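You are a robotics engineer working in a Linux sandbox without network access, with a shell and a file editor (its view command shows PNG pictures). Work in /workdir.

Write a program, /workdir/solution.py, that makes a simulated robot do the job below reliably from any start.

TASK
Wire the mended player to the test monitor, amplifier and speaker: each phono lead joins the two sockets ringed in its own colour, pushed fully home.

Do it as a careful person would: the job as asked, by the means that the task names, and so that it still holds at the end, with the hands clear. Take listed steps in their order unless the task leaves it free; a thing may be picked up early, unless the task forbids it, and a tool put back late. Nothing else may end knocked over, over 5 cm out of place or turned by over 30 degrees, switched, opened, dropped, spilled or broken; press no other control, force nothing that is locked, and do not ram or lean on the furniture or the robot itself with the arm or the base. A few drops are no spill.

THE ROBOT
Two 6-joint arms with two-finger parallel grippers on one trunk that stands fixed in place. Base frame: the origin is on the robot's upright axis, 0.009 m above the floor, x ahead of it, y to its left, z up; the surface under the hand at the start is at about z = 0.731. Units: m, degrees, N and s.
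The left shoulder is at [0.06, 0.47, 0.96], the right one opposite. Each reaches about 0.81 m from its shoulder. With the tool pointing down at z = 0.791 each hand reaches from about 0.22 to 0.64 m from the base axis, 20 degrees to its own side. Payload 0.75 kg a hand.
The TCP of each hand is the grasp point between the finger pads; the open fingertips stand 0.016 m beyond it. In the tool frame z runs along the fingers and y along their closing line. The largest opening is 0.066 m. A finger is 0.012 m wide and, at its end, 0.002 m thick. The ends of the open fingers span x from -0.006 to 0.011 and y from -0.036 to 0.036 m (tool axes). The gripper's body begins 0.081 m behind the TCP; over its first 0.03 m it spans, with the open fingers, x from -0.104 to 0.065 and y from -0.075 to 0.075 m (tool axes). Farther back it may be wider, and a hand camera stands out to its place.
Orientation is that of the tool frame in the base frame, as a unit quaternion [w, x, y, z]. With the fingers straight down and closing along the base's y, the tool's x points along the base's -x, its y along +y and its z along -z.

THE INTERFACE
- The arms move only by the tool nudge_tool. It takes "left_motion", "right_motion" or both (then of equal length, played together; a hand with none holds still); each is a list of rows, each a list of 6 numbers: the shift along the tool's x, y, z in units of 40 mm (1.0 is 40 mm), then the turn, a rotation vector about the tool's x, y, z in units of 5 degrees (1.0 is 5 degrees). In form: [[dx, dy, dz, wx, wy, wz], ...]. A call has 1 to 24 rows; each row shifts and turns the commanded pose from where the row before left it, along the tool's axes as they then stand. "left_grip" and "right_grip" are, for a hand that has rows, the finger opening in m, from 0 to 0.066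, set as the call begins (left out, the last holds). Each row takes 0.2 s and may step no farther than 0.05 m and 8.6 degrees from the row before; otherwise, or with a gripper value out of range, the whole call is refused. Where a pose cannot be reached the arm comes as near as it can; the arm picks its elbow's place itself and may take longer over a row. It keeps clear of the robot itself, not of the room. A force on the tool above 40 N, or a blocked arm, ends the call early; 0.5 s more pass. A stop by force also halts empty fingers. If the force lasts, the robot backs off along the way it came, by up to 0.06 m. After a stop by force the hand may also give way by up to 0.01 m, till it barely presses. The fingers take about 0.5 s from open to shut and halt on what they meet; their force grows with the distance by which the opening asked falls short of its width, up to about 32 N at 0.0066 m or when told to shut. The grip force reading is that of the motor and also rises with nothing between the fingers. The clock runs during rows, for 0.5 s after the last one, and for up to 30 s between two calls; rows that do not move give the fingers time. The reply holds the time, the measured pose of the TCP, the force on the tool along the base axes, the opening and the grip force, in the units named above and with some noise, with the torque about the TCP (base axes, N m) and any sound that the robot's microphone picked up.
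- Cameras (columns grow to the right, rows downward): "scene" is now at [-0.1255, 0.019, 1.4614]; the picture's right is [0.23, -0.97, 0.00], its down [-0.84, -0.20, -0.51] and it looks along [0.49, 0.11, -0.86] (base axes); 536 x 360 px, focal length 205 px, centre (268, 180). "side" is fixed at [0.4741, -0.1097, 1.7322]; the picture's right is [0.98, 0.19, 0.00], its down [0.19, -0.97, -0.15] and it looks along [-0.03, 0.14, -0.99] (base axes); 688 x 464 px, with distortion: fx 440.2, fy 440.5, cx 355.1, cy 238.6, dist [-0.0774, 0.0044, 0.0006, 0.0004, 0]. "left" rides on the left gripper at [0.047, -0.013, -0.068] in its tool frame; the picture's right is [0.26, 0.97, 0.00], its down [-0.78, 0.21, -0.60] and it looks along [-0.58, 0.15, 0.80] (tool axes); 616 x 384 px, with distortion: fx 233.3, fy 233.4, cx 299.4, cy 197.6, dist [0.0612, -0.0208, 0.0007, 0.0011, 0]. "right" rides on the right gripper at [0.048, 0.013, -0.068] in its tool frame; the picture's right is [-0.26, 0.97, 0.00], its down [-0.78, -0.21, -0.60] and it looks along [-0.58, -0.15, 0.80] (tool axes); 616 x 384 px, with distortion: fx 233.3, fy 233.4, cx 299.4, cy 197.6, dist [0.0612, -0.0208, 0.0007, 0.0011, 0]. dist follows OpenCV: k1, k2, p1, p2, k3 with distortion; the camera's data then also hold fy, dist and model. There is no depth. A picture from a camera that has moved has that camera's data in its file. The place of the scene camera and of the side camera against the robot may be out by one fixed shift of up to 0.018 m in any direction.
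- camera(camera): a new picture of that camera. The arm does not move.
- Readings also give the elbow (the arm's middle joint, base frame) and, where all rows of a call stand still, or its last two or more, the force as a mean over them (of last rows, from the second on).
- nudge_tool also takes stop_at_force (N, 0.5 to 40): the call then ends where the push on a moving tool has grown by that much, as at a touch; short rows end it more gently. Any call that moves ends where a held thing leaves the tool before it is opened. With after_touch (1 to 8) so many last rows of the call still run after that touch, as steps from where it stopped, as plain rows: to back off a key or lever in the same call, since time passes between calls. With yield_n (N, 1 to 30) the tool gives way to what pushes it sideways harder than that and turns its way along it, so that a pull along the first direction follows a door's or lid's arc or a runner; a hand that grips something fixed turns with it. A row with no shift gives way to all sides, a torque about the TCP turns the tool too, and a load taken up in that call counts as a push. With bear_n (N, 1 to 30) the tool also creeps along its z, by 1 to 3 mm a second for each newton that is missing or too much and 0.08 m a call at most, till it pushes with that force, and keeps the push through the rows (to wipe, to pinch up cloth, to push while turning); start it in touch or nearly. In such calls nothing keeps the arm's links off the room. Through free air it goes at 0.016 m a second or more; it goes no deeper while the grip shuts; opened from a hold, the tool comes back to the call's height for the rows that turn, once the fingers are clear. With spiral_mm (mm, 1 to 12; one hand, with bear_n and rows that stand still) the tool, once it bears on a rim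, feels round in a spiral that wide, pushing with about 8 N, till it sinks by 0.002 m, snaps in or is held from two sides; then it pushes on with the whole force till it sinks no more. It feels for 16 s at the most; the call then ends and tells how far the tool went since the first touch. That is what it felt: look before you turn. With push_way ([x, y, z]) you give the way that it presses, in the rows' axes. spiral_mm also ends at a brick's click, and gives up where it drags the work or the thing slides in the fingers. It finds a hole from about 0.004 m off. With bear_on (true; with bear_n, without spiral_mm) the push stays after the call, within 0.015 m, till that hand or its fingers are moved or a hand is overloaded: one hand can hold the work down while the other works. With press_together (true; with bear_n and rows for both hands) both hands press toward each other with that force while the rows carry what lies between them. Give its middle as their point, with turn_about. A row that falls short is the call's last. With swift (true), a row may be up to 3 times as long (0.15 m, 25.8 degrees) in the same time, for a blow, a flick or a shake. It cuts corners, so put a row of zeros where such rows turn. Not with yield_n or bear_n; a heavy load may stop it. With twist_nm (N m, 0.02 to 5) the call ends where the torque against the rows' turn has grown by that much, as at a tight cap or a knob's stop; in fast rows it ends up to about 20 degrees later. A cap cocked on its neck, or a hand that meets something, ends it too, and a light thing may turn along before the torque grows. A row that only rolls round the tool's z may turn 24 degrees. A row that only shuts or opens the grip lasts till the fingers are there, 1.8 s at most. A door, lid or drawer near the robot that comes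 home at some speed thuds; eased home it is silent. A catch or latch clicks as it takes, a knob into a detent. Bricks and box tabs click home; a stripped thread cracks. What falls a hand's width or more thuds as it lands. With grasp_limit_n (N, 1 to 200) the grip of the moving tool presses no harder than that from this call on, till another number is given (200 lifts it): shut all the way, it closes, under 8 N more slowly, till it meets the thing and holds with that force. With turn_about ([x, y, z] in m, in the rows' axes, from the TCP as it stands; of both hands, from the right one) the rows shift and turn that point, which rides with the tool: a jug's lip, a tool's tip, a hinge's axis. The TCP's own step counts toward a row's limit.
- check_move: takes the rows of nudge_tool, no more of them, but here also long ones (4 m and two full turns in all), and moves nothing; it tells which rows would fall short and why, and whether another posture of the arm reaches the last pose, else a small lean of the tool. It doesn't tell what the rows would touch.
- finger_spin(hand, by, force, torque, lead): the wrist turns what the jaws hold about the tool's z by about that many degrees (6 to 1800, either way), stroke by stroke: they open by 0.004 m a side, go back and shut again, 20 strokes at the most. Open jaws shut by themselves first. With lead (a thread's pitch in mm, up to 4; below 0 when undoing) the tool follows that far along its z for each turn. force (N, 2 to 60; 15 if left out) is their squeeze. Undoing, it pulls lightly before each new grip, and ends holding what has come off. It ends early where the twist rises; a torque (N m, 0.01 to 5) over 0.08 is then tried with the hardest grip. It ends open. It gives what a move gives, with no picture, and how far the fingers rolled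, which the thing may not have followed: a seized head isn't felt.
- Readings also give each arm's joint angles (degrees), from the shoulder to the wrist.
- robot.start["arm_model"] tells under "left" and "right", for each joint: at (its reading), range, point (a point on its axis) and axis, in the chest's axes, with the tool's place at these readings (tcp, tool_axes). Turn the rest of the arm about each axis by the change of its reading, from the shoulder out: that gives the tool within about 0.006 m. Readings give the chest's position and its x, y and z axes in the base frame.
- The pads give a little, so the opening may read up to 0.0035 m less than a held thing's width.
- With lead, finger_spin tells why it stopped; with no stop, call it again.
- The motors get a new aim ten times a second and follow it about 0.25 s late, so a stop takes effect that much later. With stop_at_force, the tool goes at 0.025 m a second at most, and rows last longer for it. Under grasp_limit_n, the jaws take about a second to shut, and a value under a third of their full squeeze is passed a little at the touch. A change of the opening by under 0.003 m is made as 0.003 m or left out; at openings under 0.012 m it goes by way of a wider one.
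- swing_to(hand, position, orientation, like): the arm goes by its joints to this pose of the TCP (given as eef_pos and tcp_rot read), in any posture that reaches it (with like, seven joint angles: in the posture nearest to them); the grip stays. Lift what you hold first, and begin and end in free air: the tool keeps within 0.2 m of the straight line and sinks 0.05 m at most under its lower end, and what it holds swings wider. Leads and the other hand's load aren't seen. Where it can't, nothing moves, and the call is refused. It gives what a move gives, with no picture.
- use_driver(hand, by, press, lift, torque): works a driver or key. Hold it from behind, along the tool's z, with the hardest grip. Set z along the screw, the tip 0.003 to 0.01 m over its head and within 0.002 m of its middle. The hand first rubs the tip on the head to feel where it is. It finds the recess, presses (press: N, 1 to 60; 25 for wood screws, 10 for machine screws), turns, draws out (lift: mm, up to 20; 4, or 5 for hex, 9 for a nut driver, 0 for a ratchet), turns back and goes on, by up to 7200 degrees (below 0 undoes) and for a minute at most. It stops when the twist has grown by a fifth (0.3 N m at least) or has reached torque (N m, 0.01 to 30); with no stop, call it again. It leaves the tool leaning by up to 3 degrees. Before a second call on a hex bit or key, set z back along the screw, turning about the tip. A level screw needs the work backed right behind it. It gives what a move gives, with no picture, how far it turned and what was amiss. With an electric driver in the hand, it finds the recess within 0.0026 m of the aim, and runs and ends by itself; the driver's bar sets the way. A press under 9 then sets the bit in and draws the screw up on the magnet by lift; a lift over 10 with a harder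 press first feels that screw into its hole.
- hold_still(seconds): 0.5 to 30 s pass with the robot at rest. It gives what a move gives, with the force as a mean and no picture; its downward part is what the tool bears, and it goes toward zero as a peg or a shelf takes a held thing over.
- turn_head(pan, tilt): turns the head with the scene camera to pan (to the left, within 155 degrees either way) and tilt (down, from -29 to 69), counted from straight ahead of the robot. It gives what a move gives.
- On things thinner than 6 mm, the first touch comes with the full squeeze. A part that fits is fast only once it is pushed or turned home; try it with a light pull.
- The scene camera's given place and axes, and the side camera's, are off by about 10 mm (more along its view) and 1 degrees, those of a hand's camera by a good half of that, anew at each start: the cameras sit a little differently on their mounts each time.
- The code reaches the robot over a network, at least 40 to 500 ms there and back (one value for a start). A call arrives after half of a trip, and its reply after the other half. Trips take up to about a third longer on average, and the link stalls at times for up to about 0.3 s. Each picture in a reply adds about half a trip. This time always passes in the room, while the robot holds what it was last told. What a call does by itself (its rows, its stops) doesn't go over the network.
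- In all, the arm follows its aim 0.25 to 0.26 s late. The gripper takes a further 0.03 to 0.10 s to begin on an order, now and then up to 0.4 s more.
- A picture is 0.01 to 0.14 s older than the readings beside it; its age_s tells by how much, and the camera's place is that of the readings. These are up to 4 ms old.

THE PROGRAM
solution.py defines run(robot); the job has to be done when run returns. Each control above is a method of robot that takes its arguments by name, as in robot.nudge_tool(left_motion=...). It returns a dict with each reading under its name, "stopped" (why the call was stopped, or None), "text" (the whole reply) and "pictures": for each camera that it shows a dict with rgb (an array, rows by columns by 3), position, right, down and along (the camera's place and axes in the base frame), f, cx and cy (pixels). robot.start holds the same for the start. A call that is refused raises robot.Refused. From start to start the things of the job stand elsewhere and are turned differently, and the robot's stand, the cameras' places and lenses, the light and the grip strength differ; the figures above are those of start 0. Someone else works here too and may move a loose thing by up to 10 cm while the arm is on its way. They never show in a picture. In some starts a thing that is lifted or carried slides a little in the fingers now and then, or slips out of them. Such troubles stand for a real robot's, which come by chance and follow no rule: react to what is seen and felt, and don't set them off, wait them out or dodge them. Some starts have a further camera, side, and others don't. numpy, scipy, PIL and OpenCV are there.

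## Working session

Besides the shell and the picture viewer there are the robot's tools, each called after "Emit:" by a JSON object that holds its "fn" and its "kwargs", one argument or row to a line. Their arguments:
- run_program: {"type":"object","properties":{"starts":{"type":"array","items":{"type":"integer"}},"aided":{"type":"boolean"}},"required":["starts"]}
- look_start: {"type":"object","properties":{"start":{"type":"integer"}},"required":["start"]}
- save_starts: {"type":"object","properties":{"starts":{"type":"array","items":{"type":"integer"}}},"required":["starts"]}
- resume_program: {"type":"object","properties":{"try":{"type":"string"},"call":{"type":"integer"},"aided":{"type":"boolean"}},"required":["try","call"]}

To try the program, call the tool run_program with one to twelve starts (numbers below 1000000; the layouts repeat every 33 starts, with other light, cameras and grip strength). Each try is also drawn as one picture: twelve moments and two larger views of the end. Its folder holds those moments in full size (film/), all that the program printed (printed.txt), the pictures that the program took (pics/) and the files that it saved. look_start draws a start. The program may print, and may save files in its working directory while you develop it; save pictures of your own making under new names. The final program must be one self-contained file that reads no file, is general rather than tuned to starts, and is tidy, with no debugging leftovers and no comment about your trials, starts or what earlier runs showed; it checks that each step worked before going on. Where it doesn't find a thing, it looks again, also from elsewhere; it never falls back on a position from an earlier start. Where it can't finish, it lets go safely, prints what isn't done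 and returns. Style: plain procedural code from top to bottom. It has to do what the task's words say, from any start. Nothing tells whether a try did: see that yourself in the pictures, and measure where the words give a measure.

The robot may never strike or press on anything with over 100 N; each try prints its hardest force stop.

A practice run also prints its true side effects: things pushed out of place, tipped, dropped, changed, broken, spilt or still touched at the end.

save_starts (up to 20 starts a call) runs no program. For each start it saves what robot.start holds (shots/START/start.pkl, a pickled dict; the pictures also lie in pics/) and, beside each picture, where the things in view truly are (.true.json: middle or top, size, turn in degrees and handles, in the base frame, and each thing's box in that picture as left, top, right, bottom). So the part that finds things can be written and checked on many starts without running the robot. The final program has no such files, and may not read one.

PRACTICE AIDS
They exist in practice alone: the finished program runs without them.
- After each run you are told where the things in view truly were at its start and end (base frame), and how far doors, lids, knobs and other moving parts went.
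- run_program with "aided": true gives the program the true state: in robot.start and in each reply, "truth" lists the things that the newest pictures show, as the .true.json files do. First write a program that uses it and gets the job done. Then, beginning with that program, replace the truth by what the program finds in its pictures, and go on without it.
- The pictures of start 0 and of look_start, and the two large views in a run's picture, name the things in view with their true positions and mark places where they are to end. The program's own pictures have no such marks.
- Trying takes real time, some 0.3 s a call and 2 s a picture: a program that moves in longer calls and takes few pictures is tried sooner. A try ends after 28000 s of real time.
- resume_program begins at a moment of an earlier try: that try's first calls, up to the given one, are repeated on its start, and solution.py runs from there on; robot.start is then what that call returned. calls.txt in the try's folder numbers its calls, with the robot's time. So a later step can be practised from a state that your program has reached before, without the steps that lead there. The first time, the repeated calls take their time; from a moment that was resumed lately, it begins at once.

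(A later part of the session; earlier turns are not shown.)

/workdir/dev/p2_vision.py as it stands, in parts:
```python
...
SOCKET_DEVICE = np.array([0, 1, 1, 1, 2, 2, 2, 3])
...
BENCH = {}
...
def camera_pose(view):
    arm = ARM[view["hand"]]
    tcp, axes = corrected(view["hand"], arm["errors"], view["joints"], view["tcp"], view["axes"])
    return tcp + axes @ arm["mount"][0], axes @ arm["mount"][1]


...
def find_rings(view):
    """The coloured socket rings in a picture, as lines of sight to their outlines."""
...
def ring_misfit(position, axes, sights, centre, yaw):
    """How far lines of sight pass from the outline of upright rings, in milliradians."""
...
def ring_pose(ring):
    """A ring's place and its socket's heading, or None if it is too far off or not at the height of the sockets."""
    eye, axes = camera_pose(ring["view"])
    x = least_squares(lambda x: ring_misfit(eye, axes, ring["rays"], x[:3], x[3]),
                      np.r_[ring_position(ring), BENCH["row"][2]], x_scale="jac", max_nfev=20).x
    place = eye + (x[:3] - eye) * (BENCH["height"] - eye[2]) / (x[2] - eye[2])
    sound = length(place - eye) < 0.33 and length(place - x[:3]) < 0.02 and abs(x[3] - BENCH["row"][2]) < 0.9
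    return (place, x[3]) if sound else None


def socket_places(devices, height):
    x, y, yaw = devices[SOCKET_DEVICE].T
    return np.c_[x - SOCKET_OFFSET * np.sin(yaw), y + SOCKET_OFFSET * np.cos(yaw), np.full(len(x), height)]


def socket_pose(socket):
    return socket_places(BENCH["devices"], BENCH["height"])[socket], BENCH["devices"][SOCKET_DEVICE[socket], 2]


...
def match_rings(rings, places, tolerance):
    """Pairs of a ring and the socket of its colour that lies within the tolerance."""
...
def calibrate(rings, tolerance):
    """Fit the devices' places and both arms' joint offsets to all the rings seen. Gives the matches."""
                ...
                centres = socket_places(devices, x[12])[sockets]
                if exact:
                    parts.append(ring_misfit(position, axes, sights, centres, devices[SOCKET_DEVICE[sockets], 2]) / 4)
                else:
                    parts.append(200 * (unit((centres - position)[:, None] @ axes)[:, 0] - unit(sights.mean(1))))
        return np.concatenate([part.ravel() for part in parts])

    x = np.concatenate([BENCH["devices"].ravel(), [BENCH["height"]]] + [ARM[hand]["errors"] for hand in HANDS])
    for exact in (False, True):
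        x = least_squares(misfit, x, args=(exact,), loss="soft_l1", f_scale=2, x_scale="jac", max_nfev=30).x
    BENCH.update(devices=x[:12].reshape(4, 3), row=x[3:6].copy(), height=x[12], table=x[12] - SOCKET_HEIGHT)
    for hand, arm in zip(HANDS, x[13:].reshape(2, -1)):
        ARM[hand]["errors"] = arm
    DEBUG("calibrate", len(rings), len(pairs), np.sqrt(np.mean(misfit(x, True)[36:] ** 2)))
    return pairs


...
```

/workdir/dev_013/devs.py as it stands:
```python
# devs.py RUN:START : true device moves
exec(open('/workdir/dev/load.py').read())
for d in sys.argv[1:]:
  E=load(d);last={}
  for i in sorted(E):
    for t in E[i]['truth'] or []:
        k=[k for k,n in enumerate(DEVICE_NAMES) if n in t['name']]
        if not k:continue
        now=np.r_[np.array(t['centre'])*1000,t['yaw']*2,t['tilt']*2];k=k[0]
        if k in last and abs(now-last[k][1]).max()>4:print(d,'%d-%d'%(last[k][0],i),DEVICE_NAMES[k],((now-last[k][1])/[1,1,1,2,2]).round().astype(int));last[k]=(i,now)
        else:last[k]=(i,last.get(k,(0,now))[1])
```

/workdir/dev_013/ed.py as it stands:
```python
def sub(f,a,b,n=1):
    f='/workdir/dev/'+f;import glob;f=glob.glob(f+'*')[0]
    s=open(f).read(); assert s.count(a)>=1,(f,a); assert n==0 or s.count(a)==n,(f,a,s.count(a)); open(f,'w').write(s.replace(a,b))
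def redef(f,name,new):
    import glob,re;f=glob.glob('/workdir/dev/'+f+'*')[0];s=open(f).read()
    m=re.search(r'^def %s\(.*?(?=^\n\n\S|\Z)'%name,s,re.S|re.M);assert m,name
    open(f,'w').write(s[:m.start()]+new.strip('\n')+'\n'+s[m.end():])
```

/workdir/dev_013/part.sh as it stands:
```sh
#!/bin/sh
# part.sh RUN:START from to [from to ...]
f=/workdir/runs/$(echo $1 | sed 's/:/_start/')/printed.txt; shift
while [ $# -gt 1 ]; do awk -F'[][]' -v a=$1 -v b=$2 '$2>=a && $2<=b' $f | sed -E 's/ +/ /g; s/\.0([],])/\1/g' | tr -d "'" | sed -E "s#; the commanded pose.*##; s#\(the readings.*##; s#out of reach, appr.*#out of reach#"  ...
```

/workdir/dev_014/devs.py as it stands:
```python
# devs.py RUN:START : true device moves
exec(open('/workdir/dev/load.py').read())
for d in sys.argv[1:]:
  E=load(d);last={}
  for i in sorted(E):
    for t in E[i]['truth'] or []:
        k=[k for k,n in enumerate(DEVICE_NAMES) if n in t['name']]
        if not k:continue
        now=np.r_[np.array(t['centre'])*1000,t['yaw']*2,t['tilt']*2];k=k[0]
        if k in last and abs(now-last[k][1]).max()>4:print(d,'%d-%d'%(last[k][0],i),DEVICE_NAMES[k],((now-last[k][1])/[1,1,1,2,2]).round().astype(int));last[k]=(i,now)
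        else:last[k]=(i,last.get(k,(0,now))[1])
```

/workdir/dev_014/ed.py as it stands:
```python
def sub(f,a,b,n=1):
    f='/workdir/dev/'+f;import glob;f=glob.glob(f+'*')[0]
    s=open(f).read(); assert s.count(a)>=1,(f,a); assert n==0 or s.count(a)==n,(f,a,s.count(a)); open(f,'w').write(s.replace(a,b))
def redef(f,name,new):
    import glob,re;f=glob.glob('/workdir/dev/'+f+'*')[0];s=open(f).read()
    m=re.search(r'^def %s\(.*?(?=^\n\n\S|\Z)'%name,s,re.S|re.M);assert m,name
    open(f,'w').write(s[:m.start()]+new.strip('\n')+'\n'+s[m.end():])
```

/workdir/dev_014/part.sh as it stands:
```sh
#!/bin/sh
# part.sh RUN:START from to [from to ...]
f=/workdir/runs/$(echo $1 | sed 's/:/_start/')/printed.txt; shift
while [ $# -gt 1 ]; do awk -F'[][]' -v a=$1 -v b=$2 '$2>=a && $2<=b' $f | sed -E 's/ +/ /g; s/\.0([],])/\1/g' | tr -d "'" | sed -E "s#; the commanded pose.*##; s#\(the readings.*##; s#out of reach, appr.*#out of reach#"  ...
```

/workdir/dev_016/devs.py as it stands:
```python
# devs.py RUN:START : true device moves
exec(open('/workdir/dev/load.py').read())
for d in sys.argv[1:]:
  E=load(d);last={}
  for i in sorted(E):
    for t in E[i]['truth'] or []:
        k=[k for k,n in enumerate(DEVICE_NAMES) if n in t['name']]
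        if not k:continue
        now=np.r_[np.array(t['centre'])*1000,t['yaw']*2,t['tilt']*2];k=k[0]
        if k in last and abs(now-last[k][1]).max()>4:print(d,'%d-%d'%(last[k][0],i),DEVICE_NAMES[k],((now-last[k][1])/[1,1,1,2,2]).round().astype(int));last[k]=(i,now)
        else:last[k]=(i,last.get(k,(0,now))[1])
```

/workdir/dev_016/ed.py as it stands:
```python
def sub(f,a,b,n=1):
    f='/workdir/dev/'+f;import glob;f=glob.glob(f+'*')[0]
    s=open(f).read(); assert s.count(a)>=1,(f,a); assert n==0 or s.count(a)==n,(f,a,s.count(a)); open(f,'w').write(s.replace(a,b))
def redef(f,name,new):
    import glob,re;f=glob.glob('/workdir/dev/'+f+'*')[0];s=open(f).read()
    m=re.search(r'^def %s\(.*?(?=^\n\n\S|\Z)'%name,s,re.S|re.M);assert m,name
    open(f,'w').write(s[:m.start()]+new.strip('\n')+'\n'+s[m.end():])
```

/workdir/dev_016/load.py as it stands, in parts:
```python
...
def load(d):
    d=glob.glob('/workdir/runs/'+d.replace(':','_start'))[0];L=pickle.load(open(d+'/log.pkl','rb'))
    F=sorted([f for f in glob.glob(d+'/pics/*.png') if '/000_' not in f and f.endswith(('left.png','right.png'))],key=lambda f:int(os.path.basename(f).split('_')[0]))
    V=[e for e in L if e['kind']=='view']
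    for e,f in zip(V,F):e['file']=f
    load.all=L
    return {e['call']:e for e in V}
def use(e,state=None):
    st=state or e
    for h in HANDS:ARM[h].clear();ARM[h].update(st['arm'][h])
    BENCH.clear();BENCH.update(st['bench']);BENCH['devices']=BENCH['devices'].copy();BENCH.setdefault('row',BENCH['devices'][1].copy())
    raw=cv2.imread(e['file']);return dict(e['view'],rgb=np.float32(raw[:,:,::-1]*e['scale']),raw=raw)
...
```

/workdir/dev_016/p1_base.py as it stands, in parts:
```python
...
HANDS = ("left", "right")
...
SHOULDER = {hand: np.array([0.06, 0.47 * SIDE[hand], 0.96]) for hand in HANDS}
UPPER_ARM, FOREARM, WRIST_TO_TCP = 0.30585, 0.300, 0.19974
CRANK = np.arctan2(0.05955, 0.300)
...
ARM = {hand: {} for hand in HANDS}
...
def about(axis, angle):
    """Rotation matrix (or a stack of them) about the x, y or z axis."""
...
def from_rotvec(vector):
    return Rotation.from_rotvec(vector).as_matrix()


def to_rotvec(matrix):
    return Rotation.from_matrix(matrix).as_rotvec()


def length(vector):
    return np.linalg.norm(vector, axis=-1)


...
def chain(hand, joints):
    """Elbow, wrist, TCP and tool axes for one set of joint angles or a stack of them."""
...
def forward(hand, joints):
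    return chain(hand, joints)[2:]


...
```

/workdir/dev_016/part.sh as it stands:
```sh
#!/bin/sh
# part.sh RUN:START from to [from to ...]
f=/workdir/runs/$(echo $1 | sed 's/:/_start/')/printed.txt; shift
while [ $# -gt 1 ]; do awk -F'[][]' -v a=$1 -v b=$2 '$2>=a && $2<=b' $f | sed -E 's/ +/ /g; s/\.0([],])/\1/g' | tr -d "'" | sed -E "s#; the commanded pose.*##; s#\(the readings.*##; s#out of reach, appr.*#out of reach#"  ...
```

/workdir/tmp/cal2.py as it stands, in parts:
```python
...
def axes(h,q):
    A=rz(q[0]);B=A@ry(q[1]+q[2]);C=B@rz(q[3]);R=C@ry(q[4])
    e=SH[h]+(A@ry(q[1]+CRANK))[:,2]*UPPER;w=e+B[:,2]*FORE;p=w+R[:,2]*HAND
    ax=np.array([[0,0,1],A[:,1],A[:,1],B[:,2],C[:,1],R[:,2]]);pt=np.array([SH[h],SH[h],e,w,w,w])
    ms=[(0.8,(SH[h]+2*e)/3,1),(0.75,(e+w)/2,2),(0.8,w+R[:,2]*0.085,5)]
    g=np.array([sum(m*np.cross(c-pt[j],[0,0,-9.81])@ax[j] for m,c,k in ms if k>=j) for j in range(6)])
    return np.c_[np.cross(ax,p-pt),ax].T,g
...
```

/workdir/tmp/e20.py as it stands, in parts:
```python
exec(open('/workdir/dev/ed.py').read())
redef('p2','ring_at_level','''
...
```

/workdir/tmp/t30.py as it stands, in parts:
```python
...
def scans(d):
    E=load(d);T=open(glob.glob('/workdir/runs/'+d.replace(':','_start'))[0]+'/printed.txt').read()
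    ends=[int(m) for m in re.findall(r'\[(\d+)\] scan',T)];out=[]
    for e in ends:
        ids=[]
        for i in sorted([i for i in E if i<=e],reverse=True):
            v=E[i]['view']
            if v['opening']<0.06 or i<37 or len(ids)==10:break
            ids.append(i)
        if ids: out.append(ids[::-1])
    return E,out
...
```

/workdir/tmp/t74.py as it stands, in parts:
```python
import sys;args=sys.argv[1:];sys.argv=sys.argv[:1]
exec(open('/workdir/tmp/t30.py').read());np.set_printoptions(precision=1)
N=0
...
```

```bash
cd /workdir && cat tmp/o1 tmp/o2 | cut -c1-90; python3 dev/devs.py 016:13; sh dev/part.sh 016:13 0 320 | grep -E "ring|device|calib|left [0-9]|right [0-9]|=====" | cut -c1-150
```

```text
016:7 589 0 [-0.6  0.7  3.4] [0.33] 0.011
016:7 619 1 [ 11.5  -4.7 -23.3] [0.32] 0.024
016:13 139 2 [ -9.1 -12.1   0. ] [0.22] 0.011
016:13 141 2 [-7.4 -8.  -0.3] [0.21] 0.011
016:13 207 3 [ 1.6 -1.7 -3.7] [0.27] 0.066
016:13 235 2 [-8.2 -2.4 -0.6] [0.18, 0.16] 0.011
016:13 235 3 [-6.6  4.3 -3.6] [0.19] 0.011
016:13 240 2 [-11.3 -10.9  -0.3] [0.16] 0.011
016:13 244 3 [-11.   10.6  -3.6] [0.19] 0.011
016:13 272 2 [-7.6 -5.7 -0.2] [0.19, 0.16] 0.028
016:13 272 3 [-6.4  6.1 -3.5] [0.21] 0.028
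016:13 288 1 [ 8.9 13.5  0.3] [0.28] 0.028
016:13 302 1 [ 6.8 10.4  0.7] [0.34, 0.28] 0.011
016:13 309 3 [ 5.3 -2.9 -3.2] [0.16] 0.011
016:13 551 1 [ 0.4  1.3 -2.8] [0.18, 0.17] 0.011
016:29 135 2 [2.4 1.6 3.7] [0.35, 0.3] 0.017
016:29 141 2 [2.2 1.4 3.7] [0.35, 0.31] 0.017
016:29 144 2 [ 1.7 -0.3  4.2] [0.36, 0.31] 0.011
016:29 306 3 [4.3 0.8 4. ] [0.25] 0.011
016:29 444 3 [2.3 0.3 3.1] [0.28] 0.011
016:29 527 1 [-5.4  0.8  3.9] [0.29] 0.028
016:29 611 1 [ 9.2  6.  -0.1] [0.32] 0.024
016:29 669 2 [9.8 3.4 1.5] [0.3] 0.017
346
016:30 504 1 [-6.1  3.7 -0.4] [0.13] 0.024
016:28 215 1 [-8.2 -3.3  0.3] [0.15] 0.03
016:28 413 2 [ 5.  -6.6  0. ] [0.32] 0.028
016:28 424 2 [ 5.4 -7.3 -0.1] [0.31] 0.011
385
016:13 68-98 speaker [-15 -12   0  12   0]
016:13 141-180 speaker [ 8  4  0 -3  0]
[14] calibrate 30 30 0.252
[14] calibrate 30 30 0.252
[39] calibrate 61 57 1.293
[39] left 8 [-0.3 0.2 0.3 3.9 0.8 -0.7 0.3 -1.8 0.5 0.5 -0.1 -0. ] [ 0.8 -5.7 -9.1]
[39] right 8 [ 1.9 0.6 0. -2.5 -4.9 1.3 -0.3 1.8 -0.5 -0.4 0. 0.1] [-6.8 -1.4 8.6]
[48] ===== right 0/0/-10 c1.2 q[ 39 46 81 -4 44 -71] (red, [480, -140], 113) -> DRAW
[105] device 0.13 -20.0 7.019 0.636 0.018
[105] ===== right 43/0/0 c0.0 q[ 24 40 106 -131 -60 38] (blue, [335, -195], 131) -> right 43/None/12 c1.1 q[ 5 28 125 -46 -22 45] 7
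[130] ring [0. 0. 0.] 0 2
[132] ring [0. 0. 0.] 0 2
[135] device aside 3 [-26.8]
[135] ring [-0.9 -0.8 -0.8] 48 3
[141] ring [ 4.2 -2.1 -4. ] 0
[180] device 0.13 -18.0 -2.005 0.885 -0.203
[180] device aside 3 [7.1]
[207] ===== right 43/0/0 c0.0 q[ 14 34 124 35 -23 -19] (blue, [525, -402], -5) -> right 43/None/0 c0.9 q[ 31 33 113 72 -18 -52] 6
[235] ring [-6.8 -2.7 -0.7] 48 3
[244] ring [-5.1 -2.5 -2.1] 0
[272] device aside 3 [8.3]
[278] device 0.22 7.0 0.0 0.456 0.204
[283] ===== right 43/0/0 c0.0 q[ 23 40 106 57 54 -137] (blue, [363, -179], 117) -> right 43/None/12 c1.0 q[ 4 29 123 133 21 -133] 7
[309] device 0.13 6.0 -1.003 0.776 0.508
[309] device aside 3 [-11.2]
[309] ring [-1. -0.4 0.3] 46 2
[315] ring [ 1.7 0.5 -1.5] 0
```

```bash
cd /workdir && for f in runs/01[346]_start*/printed.txt; do echo -n "$(echo $f | cut -d/ -f2 | sed 's/_start/:/')=$(grep calibrate $f | tail -1 | cut -d' ' -f3- | tr ' ' /) "; done; echo; cat > tmp/t75.py <<'E'
import sys;args=sys.argv[1:];sys.argv=sys.argv[:1]
exec(open('/workdir/tmp/t30.py').read());np.set_printoptions(precision=1)
for name in args:
    E=load(name);T=open(glob.glob('/workdir/runs/'+name.replace(':','_start'))[0]+'/printed.txt').read()
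    end=int(re.findall(r'\[(\d+)\] calibrate',T)[-1]);st=E[min(i for i in E if i>end)]
    for i in sorted(E):
        if i>end:break
        v=use(E[i],st);v.pop('rings',0);P=socket_places(BENCH['devices'],BENCH['height']);cam=camera_pose(v)
        print(i,v['hand'],np.degrees(v['joints']).round(),' '.join('%d:%.1f'%(s,np.sqrt(np.mean(ring_misfit(*cam,r['rays'],P[s],np.array(socket_pose(s)[1]))**2))) for r,s in match_rings(find_rings(v),P,0.04)))
E
python3 tmp/t75.py 016:13
```

```text
013:10=61/58/0.354 013:11=62/60/0.317 013:13=60/56/0.401 013:14=56/53/0.254 013:16=61/57/0.273 013:21=57/53/0.326 013:29=62/58/0.344 013:31=61/56/0.303 013:4=60/55/0.323 013:6=55/54/0.305 013:7=60/56/0.264 013:8=58/55/0.314 014:11=63/60/0.325 014:12=50/49/0.274 014:14=58/54/0.266 014:15=65/59/0.388 014:16=57/56/0.268 014:17=59/54/0.37 014:18=59/55/0.24 014:20=60/55/0.341 014:21=58/52/0.322 014:22=63/57/0.342 014:23=60/56/0.273 014:24=63/59/0.288 016:13=61/57/1.293 016:17=59/52/0.371 016:18=59/55/0.235 016:20=60/55/0.344 016:25=58/53/0.282 016:26=66/61/0.257 016:27=62/57/0.292 016:28=50/48/0.345 016:29=62/59/0.379 016:30=57/53/0.252 016:32=63/59/0.311 016:7=61/58/0.267 
2 left [-51.   4. 109.  -2.  57.  10.] 0:1.4 2:1.0
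5 left [-71.   8. 113.  45.  55. -96.] 0:1.0 1:1.0 2:0.3 4:0.5 3:2.2 5:2.3
7 left [-54. -20. 142.  44.  44. -84.] 0:0.6 1:1.4 2:0.4 3:0.8
9 right [ 52.   5. 109.   2.  57.  -9.] 2:1.4 5:2.7 3:1.9 6:2.0
12 right [ 71.   8. 112. -45.  55.  96.] 1:1.0 0:2.3 4:0.9 2:0.8 5:1.0 3:1.0 7:5.6 6:1.9
14 right [ 54. -20. 142. -44.  44.  84.] 2:1.6 4:2.4 5:1.4 3:1.5 7:1.6 6:1.7
16 left [ -49.   17.  128.   79.   35. -126.] 0:1.5 1:1.3
18 left [-53.  30.  98.  43.  41. -90.] 0:1.7 1:1.4 2:0.9 3:1.1
20 left [-43.  21. 107.  -0.  21.  -5.] 1:1.6 2:0.6 3:1.1
22 left [-50.  28.  82.  -4.  69.  41.] 1:1.1 4:1.2
24 left [-37.  11. 109.  -5.  59.  55.] 0:1.2 2:1.0
28 right [ 15.  11. 138.  30. -11. -20.] 5:5.8 7:4.6 6:2.8
30 right [  32.   18.  120.  126.  -14. -103.] 4:24.2 7:14.2 6:21.4
34 right [  17.   14.  118. -140.  -22.  116.] 4:5.8 5:5.8 6:4.2
37 right [ 49.  28.  82.   3.  75. -40.] 1:2.4 4:2.2
39 right [ 36.  11. 109.   3.  65. -54.] 2:0.6 3:1.4 6:2.9
```

```bash
cd /workdir && sh dev/part.sh 016:13 20 39 | cut -c1-150; cat > tmp/e21.py <<'E'
exec(open('/workdir/dev/ed.py').read())
sub('p2','''    for exact in (False, True):
        x = least_squares(misfit, x, args=(exact,), loss="soft_l1", f_scale=2, x_scale="jac", max_nfev=30).x''','''    for exact, loss, scale in ((False, "soft_l1", 2), (True, "soft_l1", 2), (True, "cauchy", 0.7)):
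        x = least_squares(misfit, x, args=(exact,), loss=loss, f_scale=scale, x_scale="jac", max_nfev=30).x''')
sub('p2','length(place - eye) < 0.33','length(place - eye) < 0.25')
E
python3 tmp/e21.py; cat > tmp/t76.py <<'E'
import sys;args=sys.argv[1:];sys.argv=sys.argv[:1]
exec(open('/workdir/tmp/t30.py').read());np.set_printoptions(precision=1)
import copy
for name in args:
    E=load(name);T=open(glob.glob('/workdir/runs/'+name.replace(':','_start'))[0]+'/printed.txt').read()
    end=int(re.findall(r'\[(\d+)\] calibrate',T)[-1]);st=E[min(i for i in E if i>end)];RR={}
    for i in sorted(E):
        if i>450:break
        v=use(E[i],st);v.pop('rings',0);RR[i]=find_rings(v)
    def score():
        P=socket_places(BENCH['devices'],BENCH['height']);o={}
        for i in RR:
            d=[length(ring_pose(r)[0]-P[s])*1000 for r,s in match_rings(RR[i],P,0.04) if ring_pose(r) and s!=7]
            if d:o[i]=round(float(np.mean(d)),1)
        print(name,np.percentile(list(o.values()),[50,90,100]),{k:x for k,x in o.items() if x>3},ARM['right']['errors']*np.repeat([57.3,57.3,1000,57.3],3))
    score();calibrate([r for i in RR if i<=end for r in RR[i]],0.04);score()
E
python3 tmp/t76.py 016:13 016:20 016:25
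```

```text
[39] calibrate 61 57 1.293
[39] left 8 [-0.3 0.2 0.3 3.9 0.8 -0.7 0.3 -1.8 0.5 0.5 -0.1 -0. ] [ 0.8 -5.7 -9.1]
[39] right 8 [ 1.9 0.6 0. -2.5 -4.9 1.3 -0.3 1.8 -0.5 -0.4 0. 0.1] [-6.8 -1.4 8.6]
016:13 [ 4.2 12.1 17.5] {30: 8.9, 130: 5.0, 132: 6.8, 135: 4.8, 139: 16.4, 141: 12.2, 180: 5.8, 235: 9.3, 240: 17.5, 272: 11.0, 377: 3.6, 380: 6.6, 423: 3.7} [ 1.9  0.6  0.  -2.5 -4.9  1.3 -0.3  1.8 -0.5 -0.4  0.   0.1]
016:13 [ 3.1 11.3 15.5] {30: 11.1, 64: 3.7, 130: 6.3, 132: 8.6, 135: 6.1, 141: 15.5, 180: 7.4, 235: 11.1, 272: 13.5, 371: 4.4} [ 1.9  1.  -0.2 -2.6 -5.   1.4 -0.1  3.8  0.2 -0.3 -0.1  0.1]
016:20 [0.5 3.8 5.9] {221: 3.8, 339: 4.2, 344: 5.6, 421: 5.9} [-0.5  0.4 -0.2  2.5 -2.2  0.3 -0.  -1.2  0.9 -0.1 -0.1  0. ]
016:20 [0.5 3.5 5.9] {221: 3.5, 339: 4.0, 344: 5.2, 421: 5.9} [-0.5  0.4 -0.2  2.5 -2.2  0.3 -0.  -1.1  0.9 -0.1 -0.1  0. ]
016:25 [0.3 1.3 1.8] {} [-1.9 -0.5 -0.2  6.2 -0.2  3.4  0.3 -1.7 -1.4 -0.3 -0.1  0.2]
016:25 [0.3 1.4 1.9] {} [-1.9 -0.5 -0.2  6.2 -0.2  3.5  0.  -3.1 -1.3 -0.3 -0.1  0.1]
```

```bash
cd /workdir && cat > tmp/t77.py <<'E'
import sys;args=sys.argv[1:];sys.argv=sys.argv[:1]
exec(open('/workdir/tmp/t30.py').read());np.set_printoptions(precision=1)
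name=args[0];E=load(name);st=E[min(i for i in E if i>39)];RR={}
for i in sorted(E):
    if i>450:break
    v=use(E[i],st);v.pop('rings',0);P=socket_places(BENCH['devices'],BENCH['height']);RR[i]=[r for r,s in match_rings(find_rings(v),P,0.04) if s!=7 or i<60]
calibrate(sum(RR.values(),[]),0.04);P=socket_places(BENCH['devices'],BENCH['height']);print(ARM['right']['errors']*np.repeat([57.3,57.3,1000,57.3],3))
for i in RR:
    if RR[i] and E[i]['view']['hand']=='right':
        cam=camera_pose(RR[i][0]['view']);a=E[i]['arm']['right'];v=E[i]['view']
        print(i,np.degrees(v['joints']).round().astype(int),(v['tcp']-forward('right',v['joints'])[0])*1000,np.degrees(to_rotvec(forward('right',v['joints'])[1].T@v['axes'])),' '.join('%d:%.1f'%(s,np.sqrt(np.mean(ring_misfit(*cam,r['rays'],P[s],np.array(socket_pose(s)[1]))**2))) for r,s in match_rings(RR[i],P,0.04)))
E
python3 tmp/t77.py 016:13
```

```text
[ 2.3  0.9  0.1 -2.6 -5.   1.9  0.   1.1  1.1 -0.3 -0.1  0. ]
9 [ 52   5 109   2  57  -9] [-0.   0.2  0.1] [ 0. -0. -0.] 2:2.0 5:2.1 3:2.2 6:1.4
12 [ 71   8 112 -45  55  96] [-0.4 -0.1 -0.2] [-0. -0.  0.] 1:0.8 0:3.0 4:1.0 2:0.6 5:1.5 3:0.8 7:2.6 6:2.0
14 [ 54 -20 142 -44  44  84] [ 0.2 -0.3  0.1] [ 0.  -0.   0.1] 2:0.7 4:0.9 5:0.9 3:0.8 7:2.1 6:1.4
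28 [ 15  11 138  30 -11 -20] [ 0.3 -0.   0. ] [-0.  -0.1  0.1] 5:13.7 7:6.5 6:12.3
30 [  32   18  120  126  -14 -103] [ 0.3 -0.2 -0.2] [-0.  -0.   0.1] 4:29.6 7:19.9 6:24.3
34 [  17   14  118 -140  -22  116] [ 0.2 -0.3  0.1] [ 0. -0.  0.] 4:4.3 5:4.6 6:8.7
37 [ 49  28  82   3  75 -40] [ 0.3 -0.4  0.4] [ 0.1 -0.   0.1] 1:2.2 4:3.4
39 [ 36  11 109   3  65 -54] [ 0.2 -0.1 -0.3] [-0.   0.   0.1] 2:0.6 3:1.0 6:5.0
41 [ 49  28  82   3  75 -41] [ 0.1 -0.1  0. ] [0.  0.  0.1] 1:2.7 4:4.1
43 [ 36  11 109   3  64 -54] [-0.4 -0.2 -0.3] [-0.1  0.1  0.1] 2:0.9 3:0.8 6:5.0
53 [ 38  40  80  -1  55 -73] [-0.   0.3  0.3] [ 0. -0.  0.] 4:3.4
64 [ 38  45  81  -2  48 -74] [ 0.1 -0.6 -0.1] [-0.1  0.   0.1] 4:5.2
68 [ 36  40  81  -1  54 -74] [0.  0.3 0.5] [ 0.  0. -0.] 4:1.5
98 [ 49  28  82   3  75 -40] [-0.2 -0.2 -0.3] [-0.   0.1  0.1] 1:2.0 4:3.8
100 [ 36  11 109   3  64 -54] [ 0.2 -0.4 -0.2] [-0.   0.   0.1] 2:0.6 3:0.9 6:4.0
123 [  22   32  108 -131  -59   41] [ 0.3 -0.   0. ] [-0.1  0.1  0.1] 1:2.5
130 [ -4  15 131 -69 -17  65] [0.4 0.3 0.6] [-0.1 -0.1  0.1] 6:1.5
132 [ -7  20 130 -67 -19  60] [0.6 0.5 0.4] [-0.1 -0.1  0. ] 6:2.6
135 [  7  12 134 -56 -11  61] [-0.   0.4 -0.1] [-0.1 -0.   0. ] 4:22.0 5:17.0 6:15.7
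139 [ -7  27 128 -55 -22  47] [-0.5 -0.  -0.4] [-0.1  0.   0.1] 6:3.7
141 [ -3  25 130 -49 -19  44] [ 0.2 -0.4  0.2] [ 0.  -0.1  0.1] 6:4.9
180 [  0  19 127 -64 -15  63] [ 0.  -0.   0.2] [-0.  -0.1  0. ] 6:7.4
184 [ 49  28  82   3  74 -40] [-0.3  0.2  0.1] [-0. -0.  0.] 1:1.9 4:3.3
186 [ 35  11 109   3  64 -54] [-0.3 -0.1  0.2] [-0.  0.  0.] 2:0.8 3:0.8 6:4.3
202 [50 41 60 10 90 49] [ 0.3  0.  -0.3] [-0.1 -0.1  0.1] 2:4.4 4:1.4 3:2.9 5:0.8
204 [37 20 96  9 76 36] [ 0.1 -0.3 -0. ] [ 0.  -0.1  0.1] 4:1.7 5:1.5 6:2.7
207 [ 15   0 124   3  61 -75] [ 0.   0.3 -0.1] [-0.   0.   0.1] 4:4.0 5:4.8
235 [ 28  18 120 110 -10 -90] [-0.  -0.2  0.1] [-0.  -0.1  0.1] 5:31.9 6:28.2
240 [ 27  27 121  76 -10 -54] [-0.1  0.3  0.3] [-0.1 -0.1 -0. ] 5:23.5
272 [ 31  22 118 109 -12 -86] [-0.1  0.2  0.2] [-0.  -0.1  0. ] 4:28.1 5:25.3
276 [ 50  28  82   2  74 -40] [-0.1 -0.3 -0.1] [-0.   0.1  0.1] 1:2.2 4:5.2
278 [ 36  10 110   3  64 -54] [-0.4  0.4 -0. ] [-0. -0.  0.] 2:0.7 3:1.0
288 [  22   33  107   57   63 -133] [-0.2 -0.3 -0.2] [-0.1 -0.   0.1] 3:2.3
302 [  21   32  108   57   63 -134] [-0.  -0.3 -0.8] [-0.1  0.1  0.1] 2:2.2 3:1.5
342 [   2   17  129  119   20 -116] [ 0.1 -0.2 -0.4] [-0.  -0.   0.1] 5:41.1
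346 [ 50  28  82   2  74 -40] [ 0.1  0.1 -0.2] [0. 0. 0.] 1:1.9 4:4.8
348 [ 36  11 109   3  64 -54] [ 0.3 -0.1  0.1] [ 0.1 -0.   0.1] 2:0.5 3:1.0
371 [ 46  23 123 -64  37 114] [-0.1  0.4  0.3] [-0.1 -0.1  0.1] 4:3.5
377 [ 50  37  87 -36  34  79] [0.1 0.2 0.6] [-0.1 -0.1  0.1] 4:1.6 2:1.9 5:4.1 3:1.4
380 [ 50  45  83 -42  31  85] [0.3 0.3 0.2] [-0.1 -0.1  0.1] 2:4.8
423 [ 52  43  77 -34  38  77] [-0.1 -0.  -0.3] [-0.  -0.   0.1] 1:4.2 2:6.5
427 [ 49  28  82   3  75 -40] [ 0.  -0.2  0.2] [0.  0.  0.1] 1:1.9 4:5.2
429 [ 36  11 109   3  65 -54] [ 0.3 -0.2  0.2] [ 0.  -0.   0.1] 2:3.9
```

```bash
cd /workdir && cat > tmp/t78.py <<'E'
import sys;args=sys.argv[1:];sys.argv=sys.argv[:1]
exec(open('/workdir/tmp/t30.py').read());np.set_printoptions(precision=1)
name=args[0];hand=args[1];E=load(name);st=E[min(i for i in E if i>39)];RR={}
for i in sorted(E):
    if i>int(args[2]):break
    v=use(E[i],st);v.pop('rings',0);P=socket_places(BENCH['devices'],BENCH['height']);RR[i]=[r for r,s in match_rings(find_rings(v),P,0.04) if s!=7 or i<60]
pickle.dump((RR,st['arm'],st['bench']),open('tmp/t78.pkl','wb'))
calibrate(sum([RR[i] for i in RR if abs(E[i]['view']['joints'][4])>0.45],[]),0.04);P=socket_places(BENCH['devices'],BENCH['height']);print(ARM[hand]['errors']*np.repeat([57.3,57.3,1000,57.3],3))
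e0=ARM[hand]['errors'].copy()
for i in RR:
    v=E[i]['view']
    if RR[i] and v['hand']==hand:
        ARM[hand]['errors']=e0;M=match_rings(RR[i],P,0.05)
        def mis(x,k):
            ARM[hand]['errors']=e0+np.eye(12)[k]*x[0];cam=camera_pose(RR[i][0]['view'])
            return np.concatenate([ring_misfit(*cam,r['rays'],P[s],np.array(socket_pose(s)[1])) for r,s in M])
        r0=np.sqrt(np.mean(mis([0],0)**2))
        if r0>4 or abs(v['joints'][4])<.45:
            F=[least_squares(mis,[0.],args=(k,)) for k in range(6)]
            print(i,np.degrees(v['joints']).round().astype(int),len(M),'%.0f'%r0,' '.join('q%d %.1f(%.0f)'%(k+1,np.degrees(f.x[0]),np.sqrt(np.mean(f.fun**2))) for k,f in enumerate(F)))
E
python3 tmp/t78.py 016:13 right 450
```

```text
[ 2.2  1.   0.1 -2.7 -5.   1.8  0.   0.7  1.2 -0.2 -0.1  0.1]
28 [ 15  11 138  30 -11 -20] 3 16 q1 -0.3(6) q2 -0.0(16) q3 -0.1(16) q4 0.7(11) q5 -0.3(13) q6 0.5(15)
30 [  32   18  120  126  -14 -103] 3 29 q1 -0.3(25) q2 -0.6(15) q3 -0.5(16) q4 -1.4(25) q5 -0.1(28) q6 1.1(26)
34 [  17   14  118 -140  -22  116] 3 7 q1 -0.2(4) q2 -0.0(7) q3 -0.0(7) q4 -0.5(7) q5 0.2(6) q6 0.7(7)
39 [ 36  11 109   3  65 -54] 3 4 q1 -0.1(4) q2 -0.1(4) q3 -0.1(4) q4 -0.3(2) q5 -0.1(4) q6 0.1(4)
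64 [ 38  45  81  -2  48 -74] 1 6 q1 -0.0(6) q2 -0.0(1) q3 -0.1(1) q4 -0.1(5) q5 -0.2(1) q6 0.0(6)
130 [ -4  15 131 -69 -17  65] 1 10 q1 -0.2(6) q2 -0.2(6) q3 -0.2(2) q4 0.5(1) q5 0.1(10) q6 1.0(2)
132 [ -7  20 130 -67 -19  60] 1 9 q1 -0.2(5) q2 -0.2(5) q3 -0.2(1) q4 0.3(2) q5 0.0(9) q6 0.7(2)
135 [  7  12 134 -56 -11  61] 3 23 q1 -0.5(8) q2 -0.4(18) q3 -0.4(12) q4 1.1(9) q5 0.3(22) q6 1.7(12)
139 [ -7  27 128 -55 -22  47] 1 12 q1 -0.2(7) q2 -0.2(6) q3 -0.2(1) q4 0.4(3) q5 -0.0(12) q6 0.8(2)
141 [ -3  25 130 -49 -19  44] 1 14 q1 -0.2(7) q2 -0.3(9) q3 -0.3(2) q4 0.6(3) q5 -0.1(14) q6 1.1(2)
180 [  0  19 127 -64 -15  63] 1 17 q1 -0.3(10) q2 -0.3(10) q3 -0.3(3) q4 0.8(1) q5 0.1(17) q6 1.7(4)
235 [ 28  18 120 110 -10 -90] 2 35 q1 -0.3(32) q2 -0.6(9) q3 -0.6(9) q4 -3.6(31) q5 -0.2(34) q6 3.8(20)
240 [ 27  27 121  76 -10 -54] 1 24 q1 0.1(24) q2 -0.4(7) q3 -0.5(10) q4 -0.3(24) q5 0.0(24) q6 0.7(23)
272 [ 31  22 118 109 -12 -86] 2 30 q1 -0.1(29) q2 -0.5(4) q3 -0.5(2) q4 2.0(28) q5 -0.0(30) q6 1.8(17)
342 [   2   17  129  119   20 -116] 1 31 q1 0.5(7) q2 0.4(24) q3 0.4(13) q4 -1.0(9) q5 0.5(27) q6 -1.4(12)
380 [ 50  45  83 -42  31  85] 1 4 q1 -0.0(1) q2 0.0(4) q3 0.0(4) q4 0.3(4) q5 0.1(1) q6 0.3(3)
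423 [ 52  43  77 -34  38  77] 2 7 q1 0.1(4) q2 -0.0(6) q3 -0.0(6) q4 0.4(5) q5 -0.2(4) q6 -0.3(6)
```

```bash
cd /workdir && cat > tmp/t79.py <<'E'
import sys;args=sys.argv[1:];sys.argv=sys.argv[:1]
exec(open('/workdir/tmp/t30.py').read());np.set_printoptions(precision=1)
RR,A,B=pickle.load(open('tmp/t78.pkl','rb'));BENCH.update(B)
for h in HANDS:ARM[h].update(A[h])
hand='right';P=socket_places(BENCH['devices'],BENCH['height'])
M=[(r,s,i) for i in RR for r,s in match_rings(RR[i],P,0.04) if r['view']['hand']==hand]
Q=np.array([r['view']['joints'] for r,s,i in M]);T=np.array([r['view']['tcp'] for r,s,i in M]);AX=np.array([r['view']['axes'] for r,s,i in M]);S=np.array([s for r,s,i in M]);RAY=np.array([r['rays'] for r,s,i in M])
def fk(q,ex):
    R=np.tile(np.eye(3),(len(q),1,1));p=np.tile(SHOULDER[hand],(len(q),1))
    for k,(ax,off,L) in enumerate((('z',0,0),('y',CRANK,UPPER_ARM),('y',-CRANK,FOREARM),('z',0,0),('y',0,0),('z',0,WRIST_TO_TCP))):
        R=R@about(ax,q[:,k]+off);p=p+R@ex[k,:3];R=R@from_rotvec(ex[k,3:6]);p=p+L*R[...,2]
    return p,R
def grav(q):
    e,w,t,a=chain(hand,q);return (0.8*e+1.0*w+0.4*t)[:,2]
G=np.array([(grav(Q+1e-4*np.eye(6)[k])-grav(Q))/1e-4 for k in range(6)]).T;G[:,5]=AX[:,2,1]*.01
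p0,R0=fk(Q,np.zeros((6,6)));sp=np.r_[np.radians([1,1,1,2.5,2.5,2.5]),.002,.002,.002,.01,.01,.01]
def mis(x,ks):
    ex=np.zeros((6,11));ex.flat[ks]=x[25:];D=x[:12].reshape(4,3);e=x[13:25]
    p,R=fk(Q+e[:6]+ex[:,6]*Q+ex[:,7]*np.sin(Q)+ex[:,8]*np.cos(Q)+ex[:,9]*G+ex[:,10]*np.tanh(G/.005),ex)
    ax=R@np.swapaxes(R0,1,2)@AX@from_rotvec(e[9:]);t=T+p-p0+e[6:9]
    return np.r_[e/sp,((D-B['devices'])/[.002,.002,.01]).ravel(),(x[12]-B['height'])/.002,x[25:]/.5,ring_misfit(t+ax@ARM[hand]['mount'][0],ax@ARM[hand]['mount'][1],RAY,socket_places(D,x[12])[S],D[SOCKET_DEVICE[S],2]).ravel()/4]
x=np.r_[B['devices'].ravel(),B['height'],ARM[hand]['errors']];ks=[]
f=least_squares(mis,x,args=(ks,),x_scale='jac');x=f.x;print(f.cost)
N='tx ty tz rx ry rz gain sin cos grav back'.split()
for it in range(3):
    F=sorted([(least_squares(mis,np.r_[x,0],args=(ks+[k],),x_scale='jac',max_nfev=6),k) for k in range(66) if k not in ks],key=lambda a:a[0].cost)
    print([('q%d %s'%(k//11+1,N[k%11]),round(f.x[-1]*1000,1),round(f.cost)) for f,k in F[:5]]);x=F[0][0].x;ks.append(F[0][1]);print(x[13:25]*np.repeat([57.3,57.3,1000,57.3],3),x[25:]*1000)
E
python3 tmp/t79.py 2>&1 | sed 's/np.float64//g'
```

```text
2950.676923128915
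[('q4 cos', (17.3), 2086), ('q4 ty', (1.2), 2497), ('q5 ty', (1.2), 2497), ('q4 rx', (-3.4), 2598), ('q5 rx', (-3.0), 2610)]
[ 2.1  1.5 -0.5 -3.3 -4.8  1.8 -1.9  0.9  3.1 -0.3  0.1  0.1] [17.3]
[('q4 ty', (0.9), 1850), ('q5 ty', (0.9), 1850), ('q4 rx', (-2.7), 1869), ('q4 gain', (-3.6), 1876), ('q4 sin', (-5.3), 1915)]
[ 2.   1.4 -0.4 -3.3 -4.8  1.8 -1.6  0.7  2.7 -0.3  0.1  0.1] [17.2  0.9]
[('q4 gain', (-5.8), 1370), ('q4 sin', (-8.9), 1433), ('q5 rx', (9.1), 1605), ('q1 cos', (-11.9), 1754), ('q3 ty', (-4.5), 1767)]
[ 1.9  1.3 -0.4 -3.3 -4.9  1.8 -2.3  0.7  2.4 -0.4  0.   0.1] [14.   1.4 -5.8]
```

```bash
cd /workdir && cat > tmp/t80.py <<'E'
import sys;args=sys.argv[1:];sys.argv=sys.argv[:1]
exec(open('/workdir/tmp/t30.py').read());np.set_printoptions(precision=1)
RR,A,B=pickle.load(open('tmp/t78.pkl','rb'));BENCH.update(B)
for h in HANDS:ARM[h].update(A[h])
hand='right'
calibrate(sum([RR[i] for i in RR if RR[i] and abs(RR[i][0]['view']['joints'][4])>0.45],[]),0.04);P=socket_places(BENCH['devices'],BENCH['height'])
for i in RR:
    if not RR[i]:continue
    v=RR[i][0]['view'];M=match_rings(RR[i],P,0.05)
    if v['hand']==hand and abs(v['joints'][4])<.7:
        c=camera_pose(v);q=v['joints'];W=about('z',q[0])@about('y',q[1]+q[2])@about('z',q[3])
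        def mis(cam):return np.concatenate([ring_misfit(*cam,r['rays'],P[s],np.array(socket_pose(s)[1])) for r,s in M])
        f=least_squares(lambda x:mis(camera_pose(dict(v,joints=q+x[0]*np.array([0,0,0,1,0,-1])))),[0.])
        g=least_squares(lambda x:np.r_[mis((c[0]+x,c[1])),x*100],np.zeros(3),x_scale='jac')
        print(i,np.degrees(q).round().astype(int),len(M),'%.0f'%np.sqrt(np.mean(mis(c)**2)),'null %.1f(%.0f)'%(np.degrees(f.x[0]),np.sqrt(np.mean(f.fun**2))),'shift',g.x*1000,'(%.1f)'%np.sqrt(np.mean(g.fun**2)),'in q4',g.x@W*1000,'tool',g.x@v['axes']*1000)
E
python3 tmp/t80.py 2>&1
```

```text
28 [ 15  11 138  30 -11 -20] 3 16 null 5.9(7) shift [-0.2 -3.8  0.1] (3.6) in q4 [-1.1 -3.6 -0.7] tool [ 0.1 -3.8 -0.5]
30 [  32   18  120  126  -14 -103] 3 29 null -12.3(9) shift [ 4.  -1.1  4.3] (3.2) in q4 [ 0.5  5.8 -1.3] tool [-5.7 -1.1 -1.3]
34 [  17   14  118 -140  -22  116] 3 7 null -3.9(4) shift [-0.5 -3.1  1.2] (2.3) in q4 [ 1.8  2.1 -1.9] tool [ 1.5 -1.8 -2.4]
130 [ -4  15 131 -69 -17  65] 1 10 null 4.3(1) shift [ 0.3 -2.   1.7] (0.6) in q4 [ 1.4 -2.  -1.2] tool [-1.4 -1.7 -1.5]
132 [ -7  20 130 -67 -19  60] 1 9 null 3.7(2) shift [-0.8 -3.3  1.9] (0.5) in q4 [ 2.9 -1.9 -1.9] tool [-0.6 -2.7 -2.7]
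135 [  7  12 134 -56 -11  61] 3 23 null 9.0(3) shift [ 3.6 -2.2  1.2] (2.2) in q4 [ 0.3 -4.4  0.9] tool [-3.6 -2.5  0.8]
139 [ -7  27 128 -55 -22  47] 1 12 null 4.4(5) shift [-0.1 -2.8  1.6] (0.5) in q4 [ 1.7 -2.3 -1.4] tool [-0.9 -2.4 -1.9]
141 [ -3  25 130 -49 -19  44] 1 14 null 5.6(5) shift [ 0.5 -2.6  1.7] (0.6) in q4 [ 1.1 -2.7 -1.3] tool [-1.4 -2.4 -1.6]
180 [  0  19 127 -64 -15  63] 1 17 null 6.4(2) shift [ 2.3 -0.7  1.4] (0.7) in q4 [-0.6 -2.7  0.1] tool [-2.6 -0.8  0.2]
235 [ 28  18 120 110 -10 -90] 2 35 null -13.4(7) shift [3.4 0.2 5. ] (1.8) in q4 [ 0.6  5.8 -1.7] tool [-5.8  0.3 -1.8]
240 [ 27  27 121  76 -10 -54] 1 24 null -9.7(8) shift [-0.5  0.5  4.2] (0.5) in q4 [ 0.1  2.1 -3.7] tool [-2.   0.8 -3.6]
272 [ 31  22 118 109 -12 -86] 2 30 null -11.7(2) shift [2.7 1.6 4.1] (1.6) in q4 [ 1.6  4.8 -1.1] tool [-4.7  1.7 -1.4]
342 [   2   17  129  119   20 -116] 1 31 null 9.4(4) shift [-7.  -4.7  1.5] (0.3) in q4 [-6.4 -2.3 -5.2] tool [ 3.9 -2.8 -7.1]
371 [ 46  23 123 -64  37 114] 1 1 null 0.2(1) shift [ 2.2  1.1 -0.3] (0.3) in q4 [-0.1 -1.9  1.6] tool [-1.3  1.7  1.2]
377 [ 50  37  87 -36  34  79] 4 2 null 0.0(2) shift [-0.1 -0.2 -0.1] (1.4) in q4 [ 0.2  0.1 -0.1] tool [ 0.2 -0.2  0. ]
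380 [ 50  45  83 -42  31  85] 1 4 null 1.1(3) shift [ 1.3  0.3 -0.4] (0.2) in q4 [ 0.3 -0.8  1.1] tool [-0.8  0.2  1.1]
423 [ 52  43  77 -34  38  77] 2 7 null -1.5(4) shift [ 0.5  1.8 -0.4] (1.4) in q4 [-0.8  0.3  1.6] tool [-0.1  1.7  0.8]
```

```bash
cd /workdir && cat > tmp/t81.py <<'E'
import sys;args=sys.argv[1:];sys.argv=sys.argv[:1]
exec(open('/workdir/tmp/t30.py').read());np.set_printoptions(precision=1)
RR,A,B=pickle.load(open('tmp/t78.pkl','rb'));BENCH.update(B)
for h in HANDS:ARM[h].update(A[h])
hand='right';P=socket_places(BENCH['devices'],BENCH['height'])
M=[(r,s,i) for i in RR for r,s in match_rings(RR[i],P,0.04) if r['view']['hand']==hand]
Q=np.array([r['view']['joints'] for r,s,i in M]);T=np.array([r['view']['tcp'] for r,s,i in M]);AX=np.array([r['view']['axes'] for r,s,i in M]);S=np.array([s for r,s,i in M]);RAY=np.array([r['rays'] for r,s,i in M])
def ik(tcp,axes,like):
    wrist = tcp - WRIST_TO_TCP * axes[..., 2] - SHOULDER[hand];span = length(wrist)
    a = np.arccos((UPPER_ARM ** 2 + span ** 2 - FOREARM ** 2) / (2 * UPPER_ARM * span));b = np.arccos((UPPER_ARM ** 2 + FOREARM ** 2 - span ** 2) / (2 * UPPER_ARM * FOREARM))
    waist = np.arctan2(wrist[:,1], wrist[:,0]);shoulder = np.arccos(wrist[:,2] / span) - a - CRANK;elbow = np.pi - b + CRANK
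    rest = np.swapaxes(about("z", waist) @ about("y", shoulder + elbow),1,2) @ axes;s=np.sign(like[:,4])
    return np.c_[waist,shoulder,elbow,np.arctan2(s*rest[:,1, 2], s*rest[:,0, 2]),s*np.arccos(rest[:,2,2]),np.arctan2(s*rest[:,2, 1], -s*rest[:,2, 0])]
sp=np.r_[np.radians([1,1,1,2.5,2.5,2.5]),.002,.002,.002,.01,.01,.01]
def mis(x,ks):
    ex=np.zeros((5,3));ex[ks]=x[25:].reshape(-1,3);D=x[:12].reshape(4,3);e=x[13:25]
    q=ik(T+ex[0]+AX@ex[1]+np.cross(ex[4],T-SHOULDER[hand]),from_rotvec(ex[2]+ex[4])@AX@from_rotvec(ex[3]),Q)
    t,ax=forward(hand,q+e[:6]);ax=ax@from_rotvec(e[9:]);t=t+e[6:9]
    return np.r_[e/sp,((D-B['devices'])/[.02,.02,.02]).ravel(),(x[12]-B['height'])/.02,x[25:]/.05,ring_misfit(t+ax@ARM[hand]['mount'][0],ax@ARM[hand]['mount'][1],RAY,socket_places(D,x[12])[S],D[SOCKET_DEVICE[S],2]).ravel()/4]
x=np.r_[B['devices'].ravel(),B['height'],ARM[hand]['errors']]
for ks in ([],[0],[1],[2],[3],[4],[0,1],[0,2],[0,3],[0,1,2,3,4]):
    f=least_squares(mis,np.r_[x,np.zeros(3*len(ks))],args=(ks,),x_scale='jac',max_nfev=40);print(ks,round(f.cost),len(f.fun),f.x[13:25]*np.repeat([57.3,57.3,1000,57.3],3),f.x[25:]*1000,(f.x[[3,4,12]])*1000,f.x[5]*57.3)
E=load('016:13');print([(t['centre'],t['yaw'],t['size']) for t in E[12]['truth'] if 'player' in t['name']])
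E
python3 tmp/t81.py 2>&1
```

```text
[] 2857 1177 [ 1.5  1.2 -0.3 -2.6 -4.9  1.8 -0.3  0.2  0.  -0.3 -0.1  0.1] [] [525.1  59.6 768.2] 4.611944098007377
[0] 387 1180 [ 0.8  1.   0.  -2.9 -4.9  1.6  1.1  0.2 -0.1 -0.4  0.1  0.1] [-38.    6.    9.4] [490.8  59.3 777.4] 4.052248871050461
[1] 2495 1180 [ 1.6  1.1 -0.4 -2.7 -5.   1.6 -0.3  0.1  0.1 -0.1 -0.1  0.1] [ 1.5 -0.1  4.6] [524.1  61.8 765.2] 4.579187884605481
[2] 1314 1180 [ 1.5  0.7  0.1 -2.5 -5.   1.1 -0.2  0.2  0.  -0.8  0.2  0.1] [ -3.4 -15.3 -11. ] [523.9  59.6 771.1] 4.919338700178947
[3] 1055 1180 [ 1.6  0.9 -0.  -2.7 -5.   0.8 -0.2  0.2  0.  -1.2  0.9  0. ] [ 16.6 -17.5  17.4] [522.2  59.9 768.8] 4.747135836770883
[4] 1077 1180 [ 3.3 -0.8  0.3 -3.  -4.8  1.8 -0.8  0.4 -0.3 -0.3 -0.3  0.1] [-24.3 -59.6 -33.5] [535.9  56.3 804.9] 4.571867837925518
[0, 1] 352 1183 [ 0.8  1.  -0.  -2.9 -4.9  1.6  1.1  0.3 -0.1 -0.3  0.2  0.1] [-38.2   5.2   9.1  -0.4   0.7  -0.2] [490.8  58.9 777.4] 4.0665072781805796
[0, 2] 358 1183 [ 0.8  1.2 -0.1 -2.9 -4.9  1.6  1.1  0.3 -0.  -0.3  0.   0.1] [-39.3   4.5   8.2  -2.7   4.   -0.6] [489.7  57.9 775.1] 4.12326711735752
[0, 3] 379 1183 [ 0.8  1.   0.  -2.9 -4.9  0.7  1.   0.1 -0.1 -0.1  0.4  0. ] [-36.8   9.   11.2  -5.   -5.   16.5] [492.4  62.1 779.5] 4.041294392449019
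[0, 1, 2, 3, 4] 260 1192 [ 0.5  0.4  0.1 -3.1 -4.9  0.7  0.7  0.2 -0.1  0.   0.5  0. ] [-30.2   5.7   7.5  -0.8   0.7  -0.5   4.9   6.2  -4.7  -3.4  -7.2  15.4  -9.5 -13.   13.1] [498.1  61.8 784. ] 4.411665297836192
[([0.604, 0.062, 0.773], -86.0, [0.26, 0.18, 0.069])]
```

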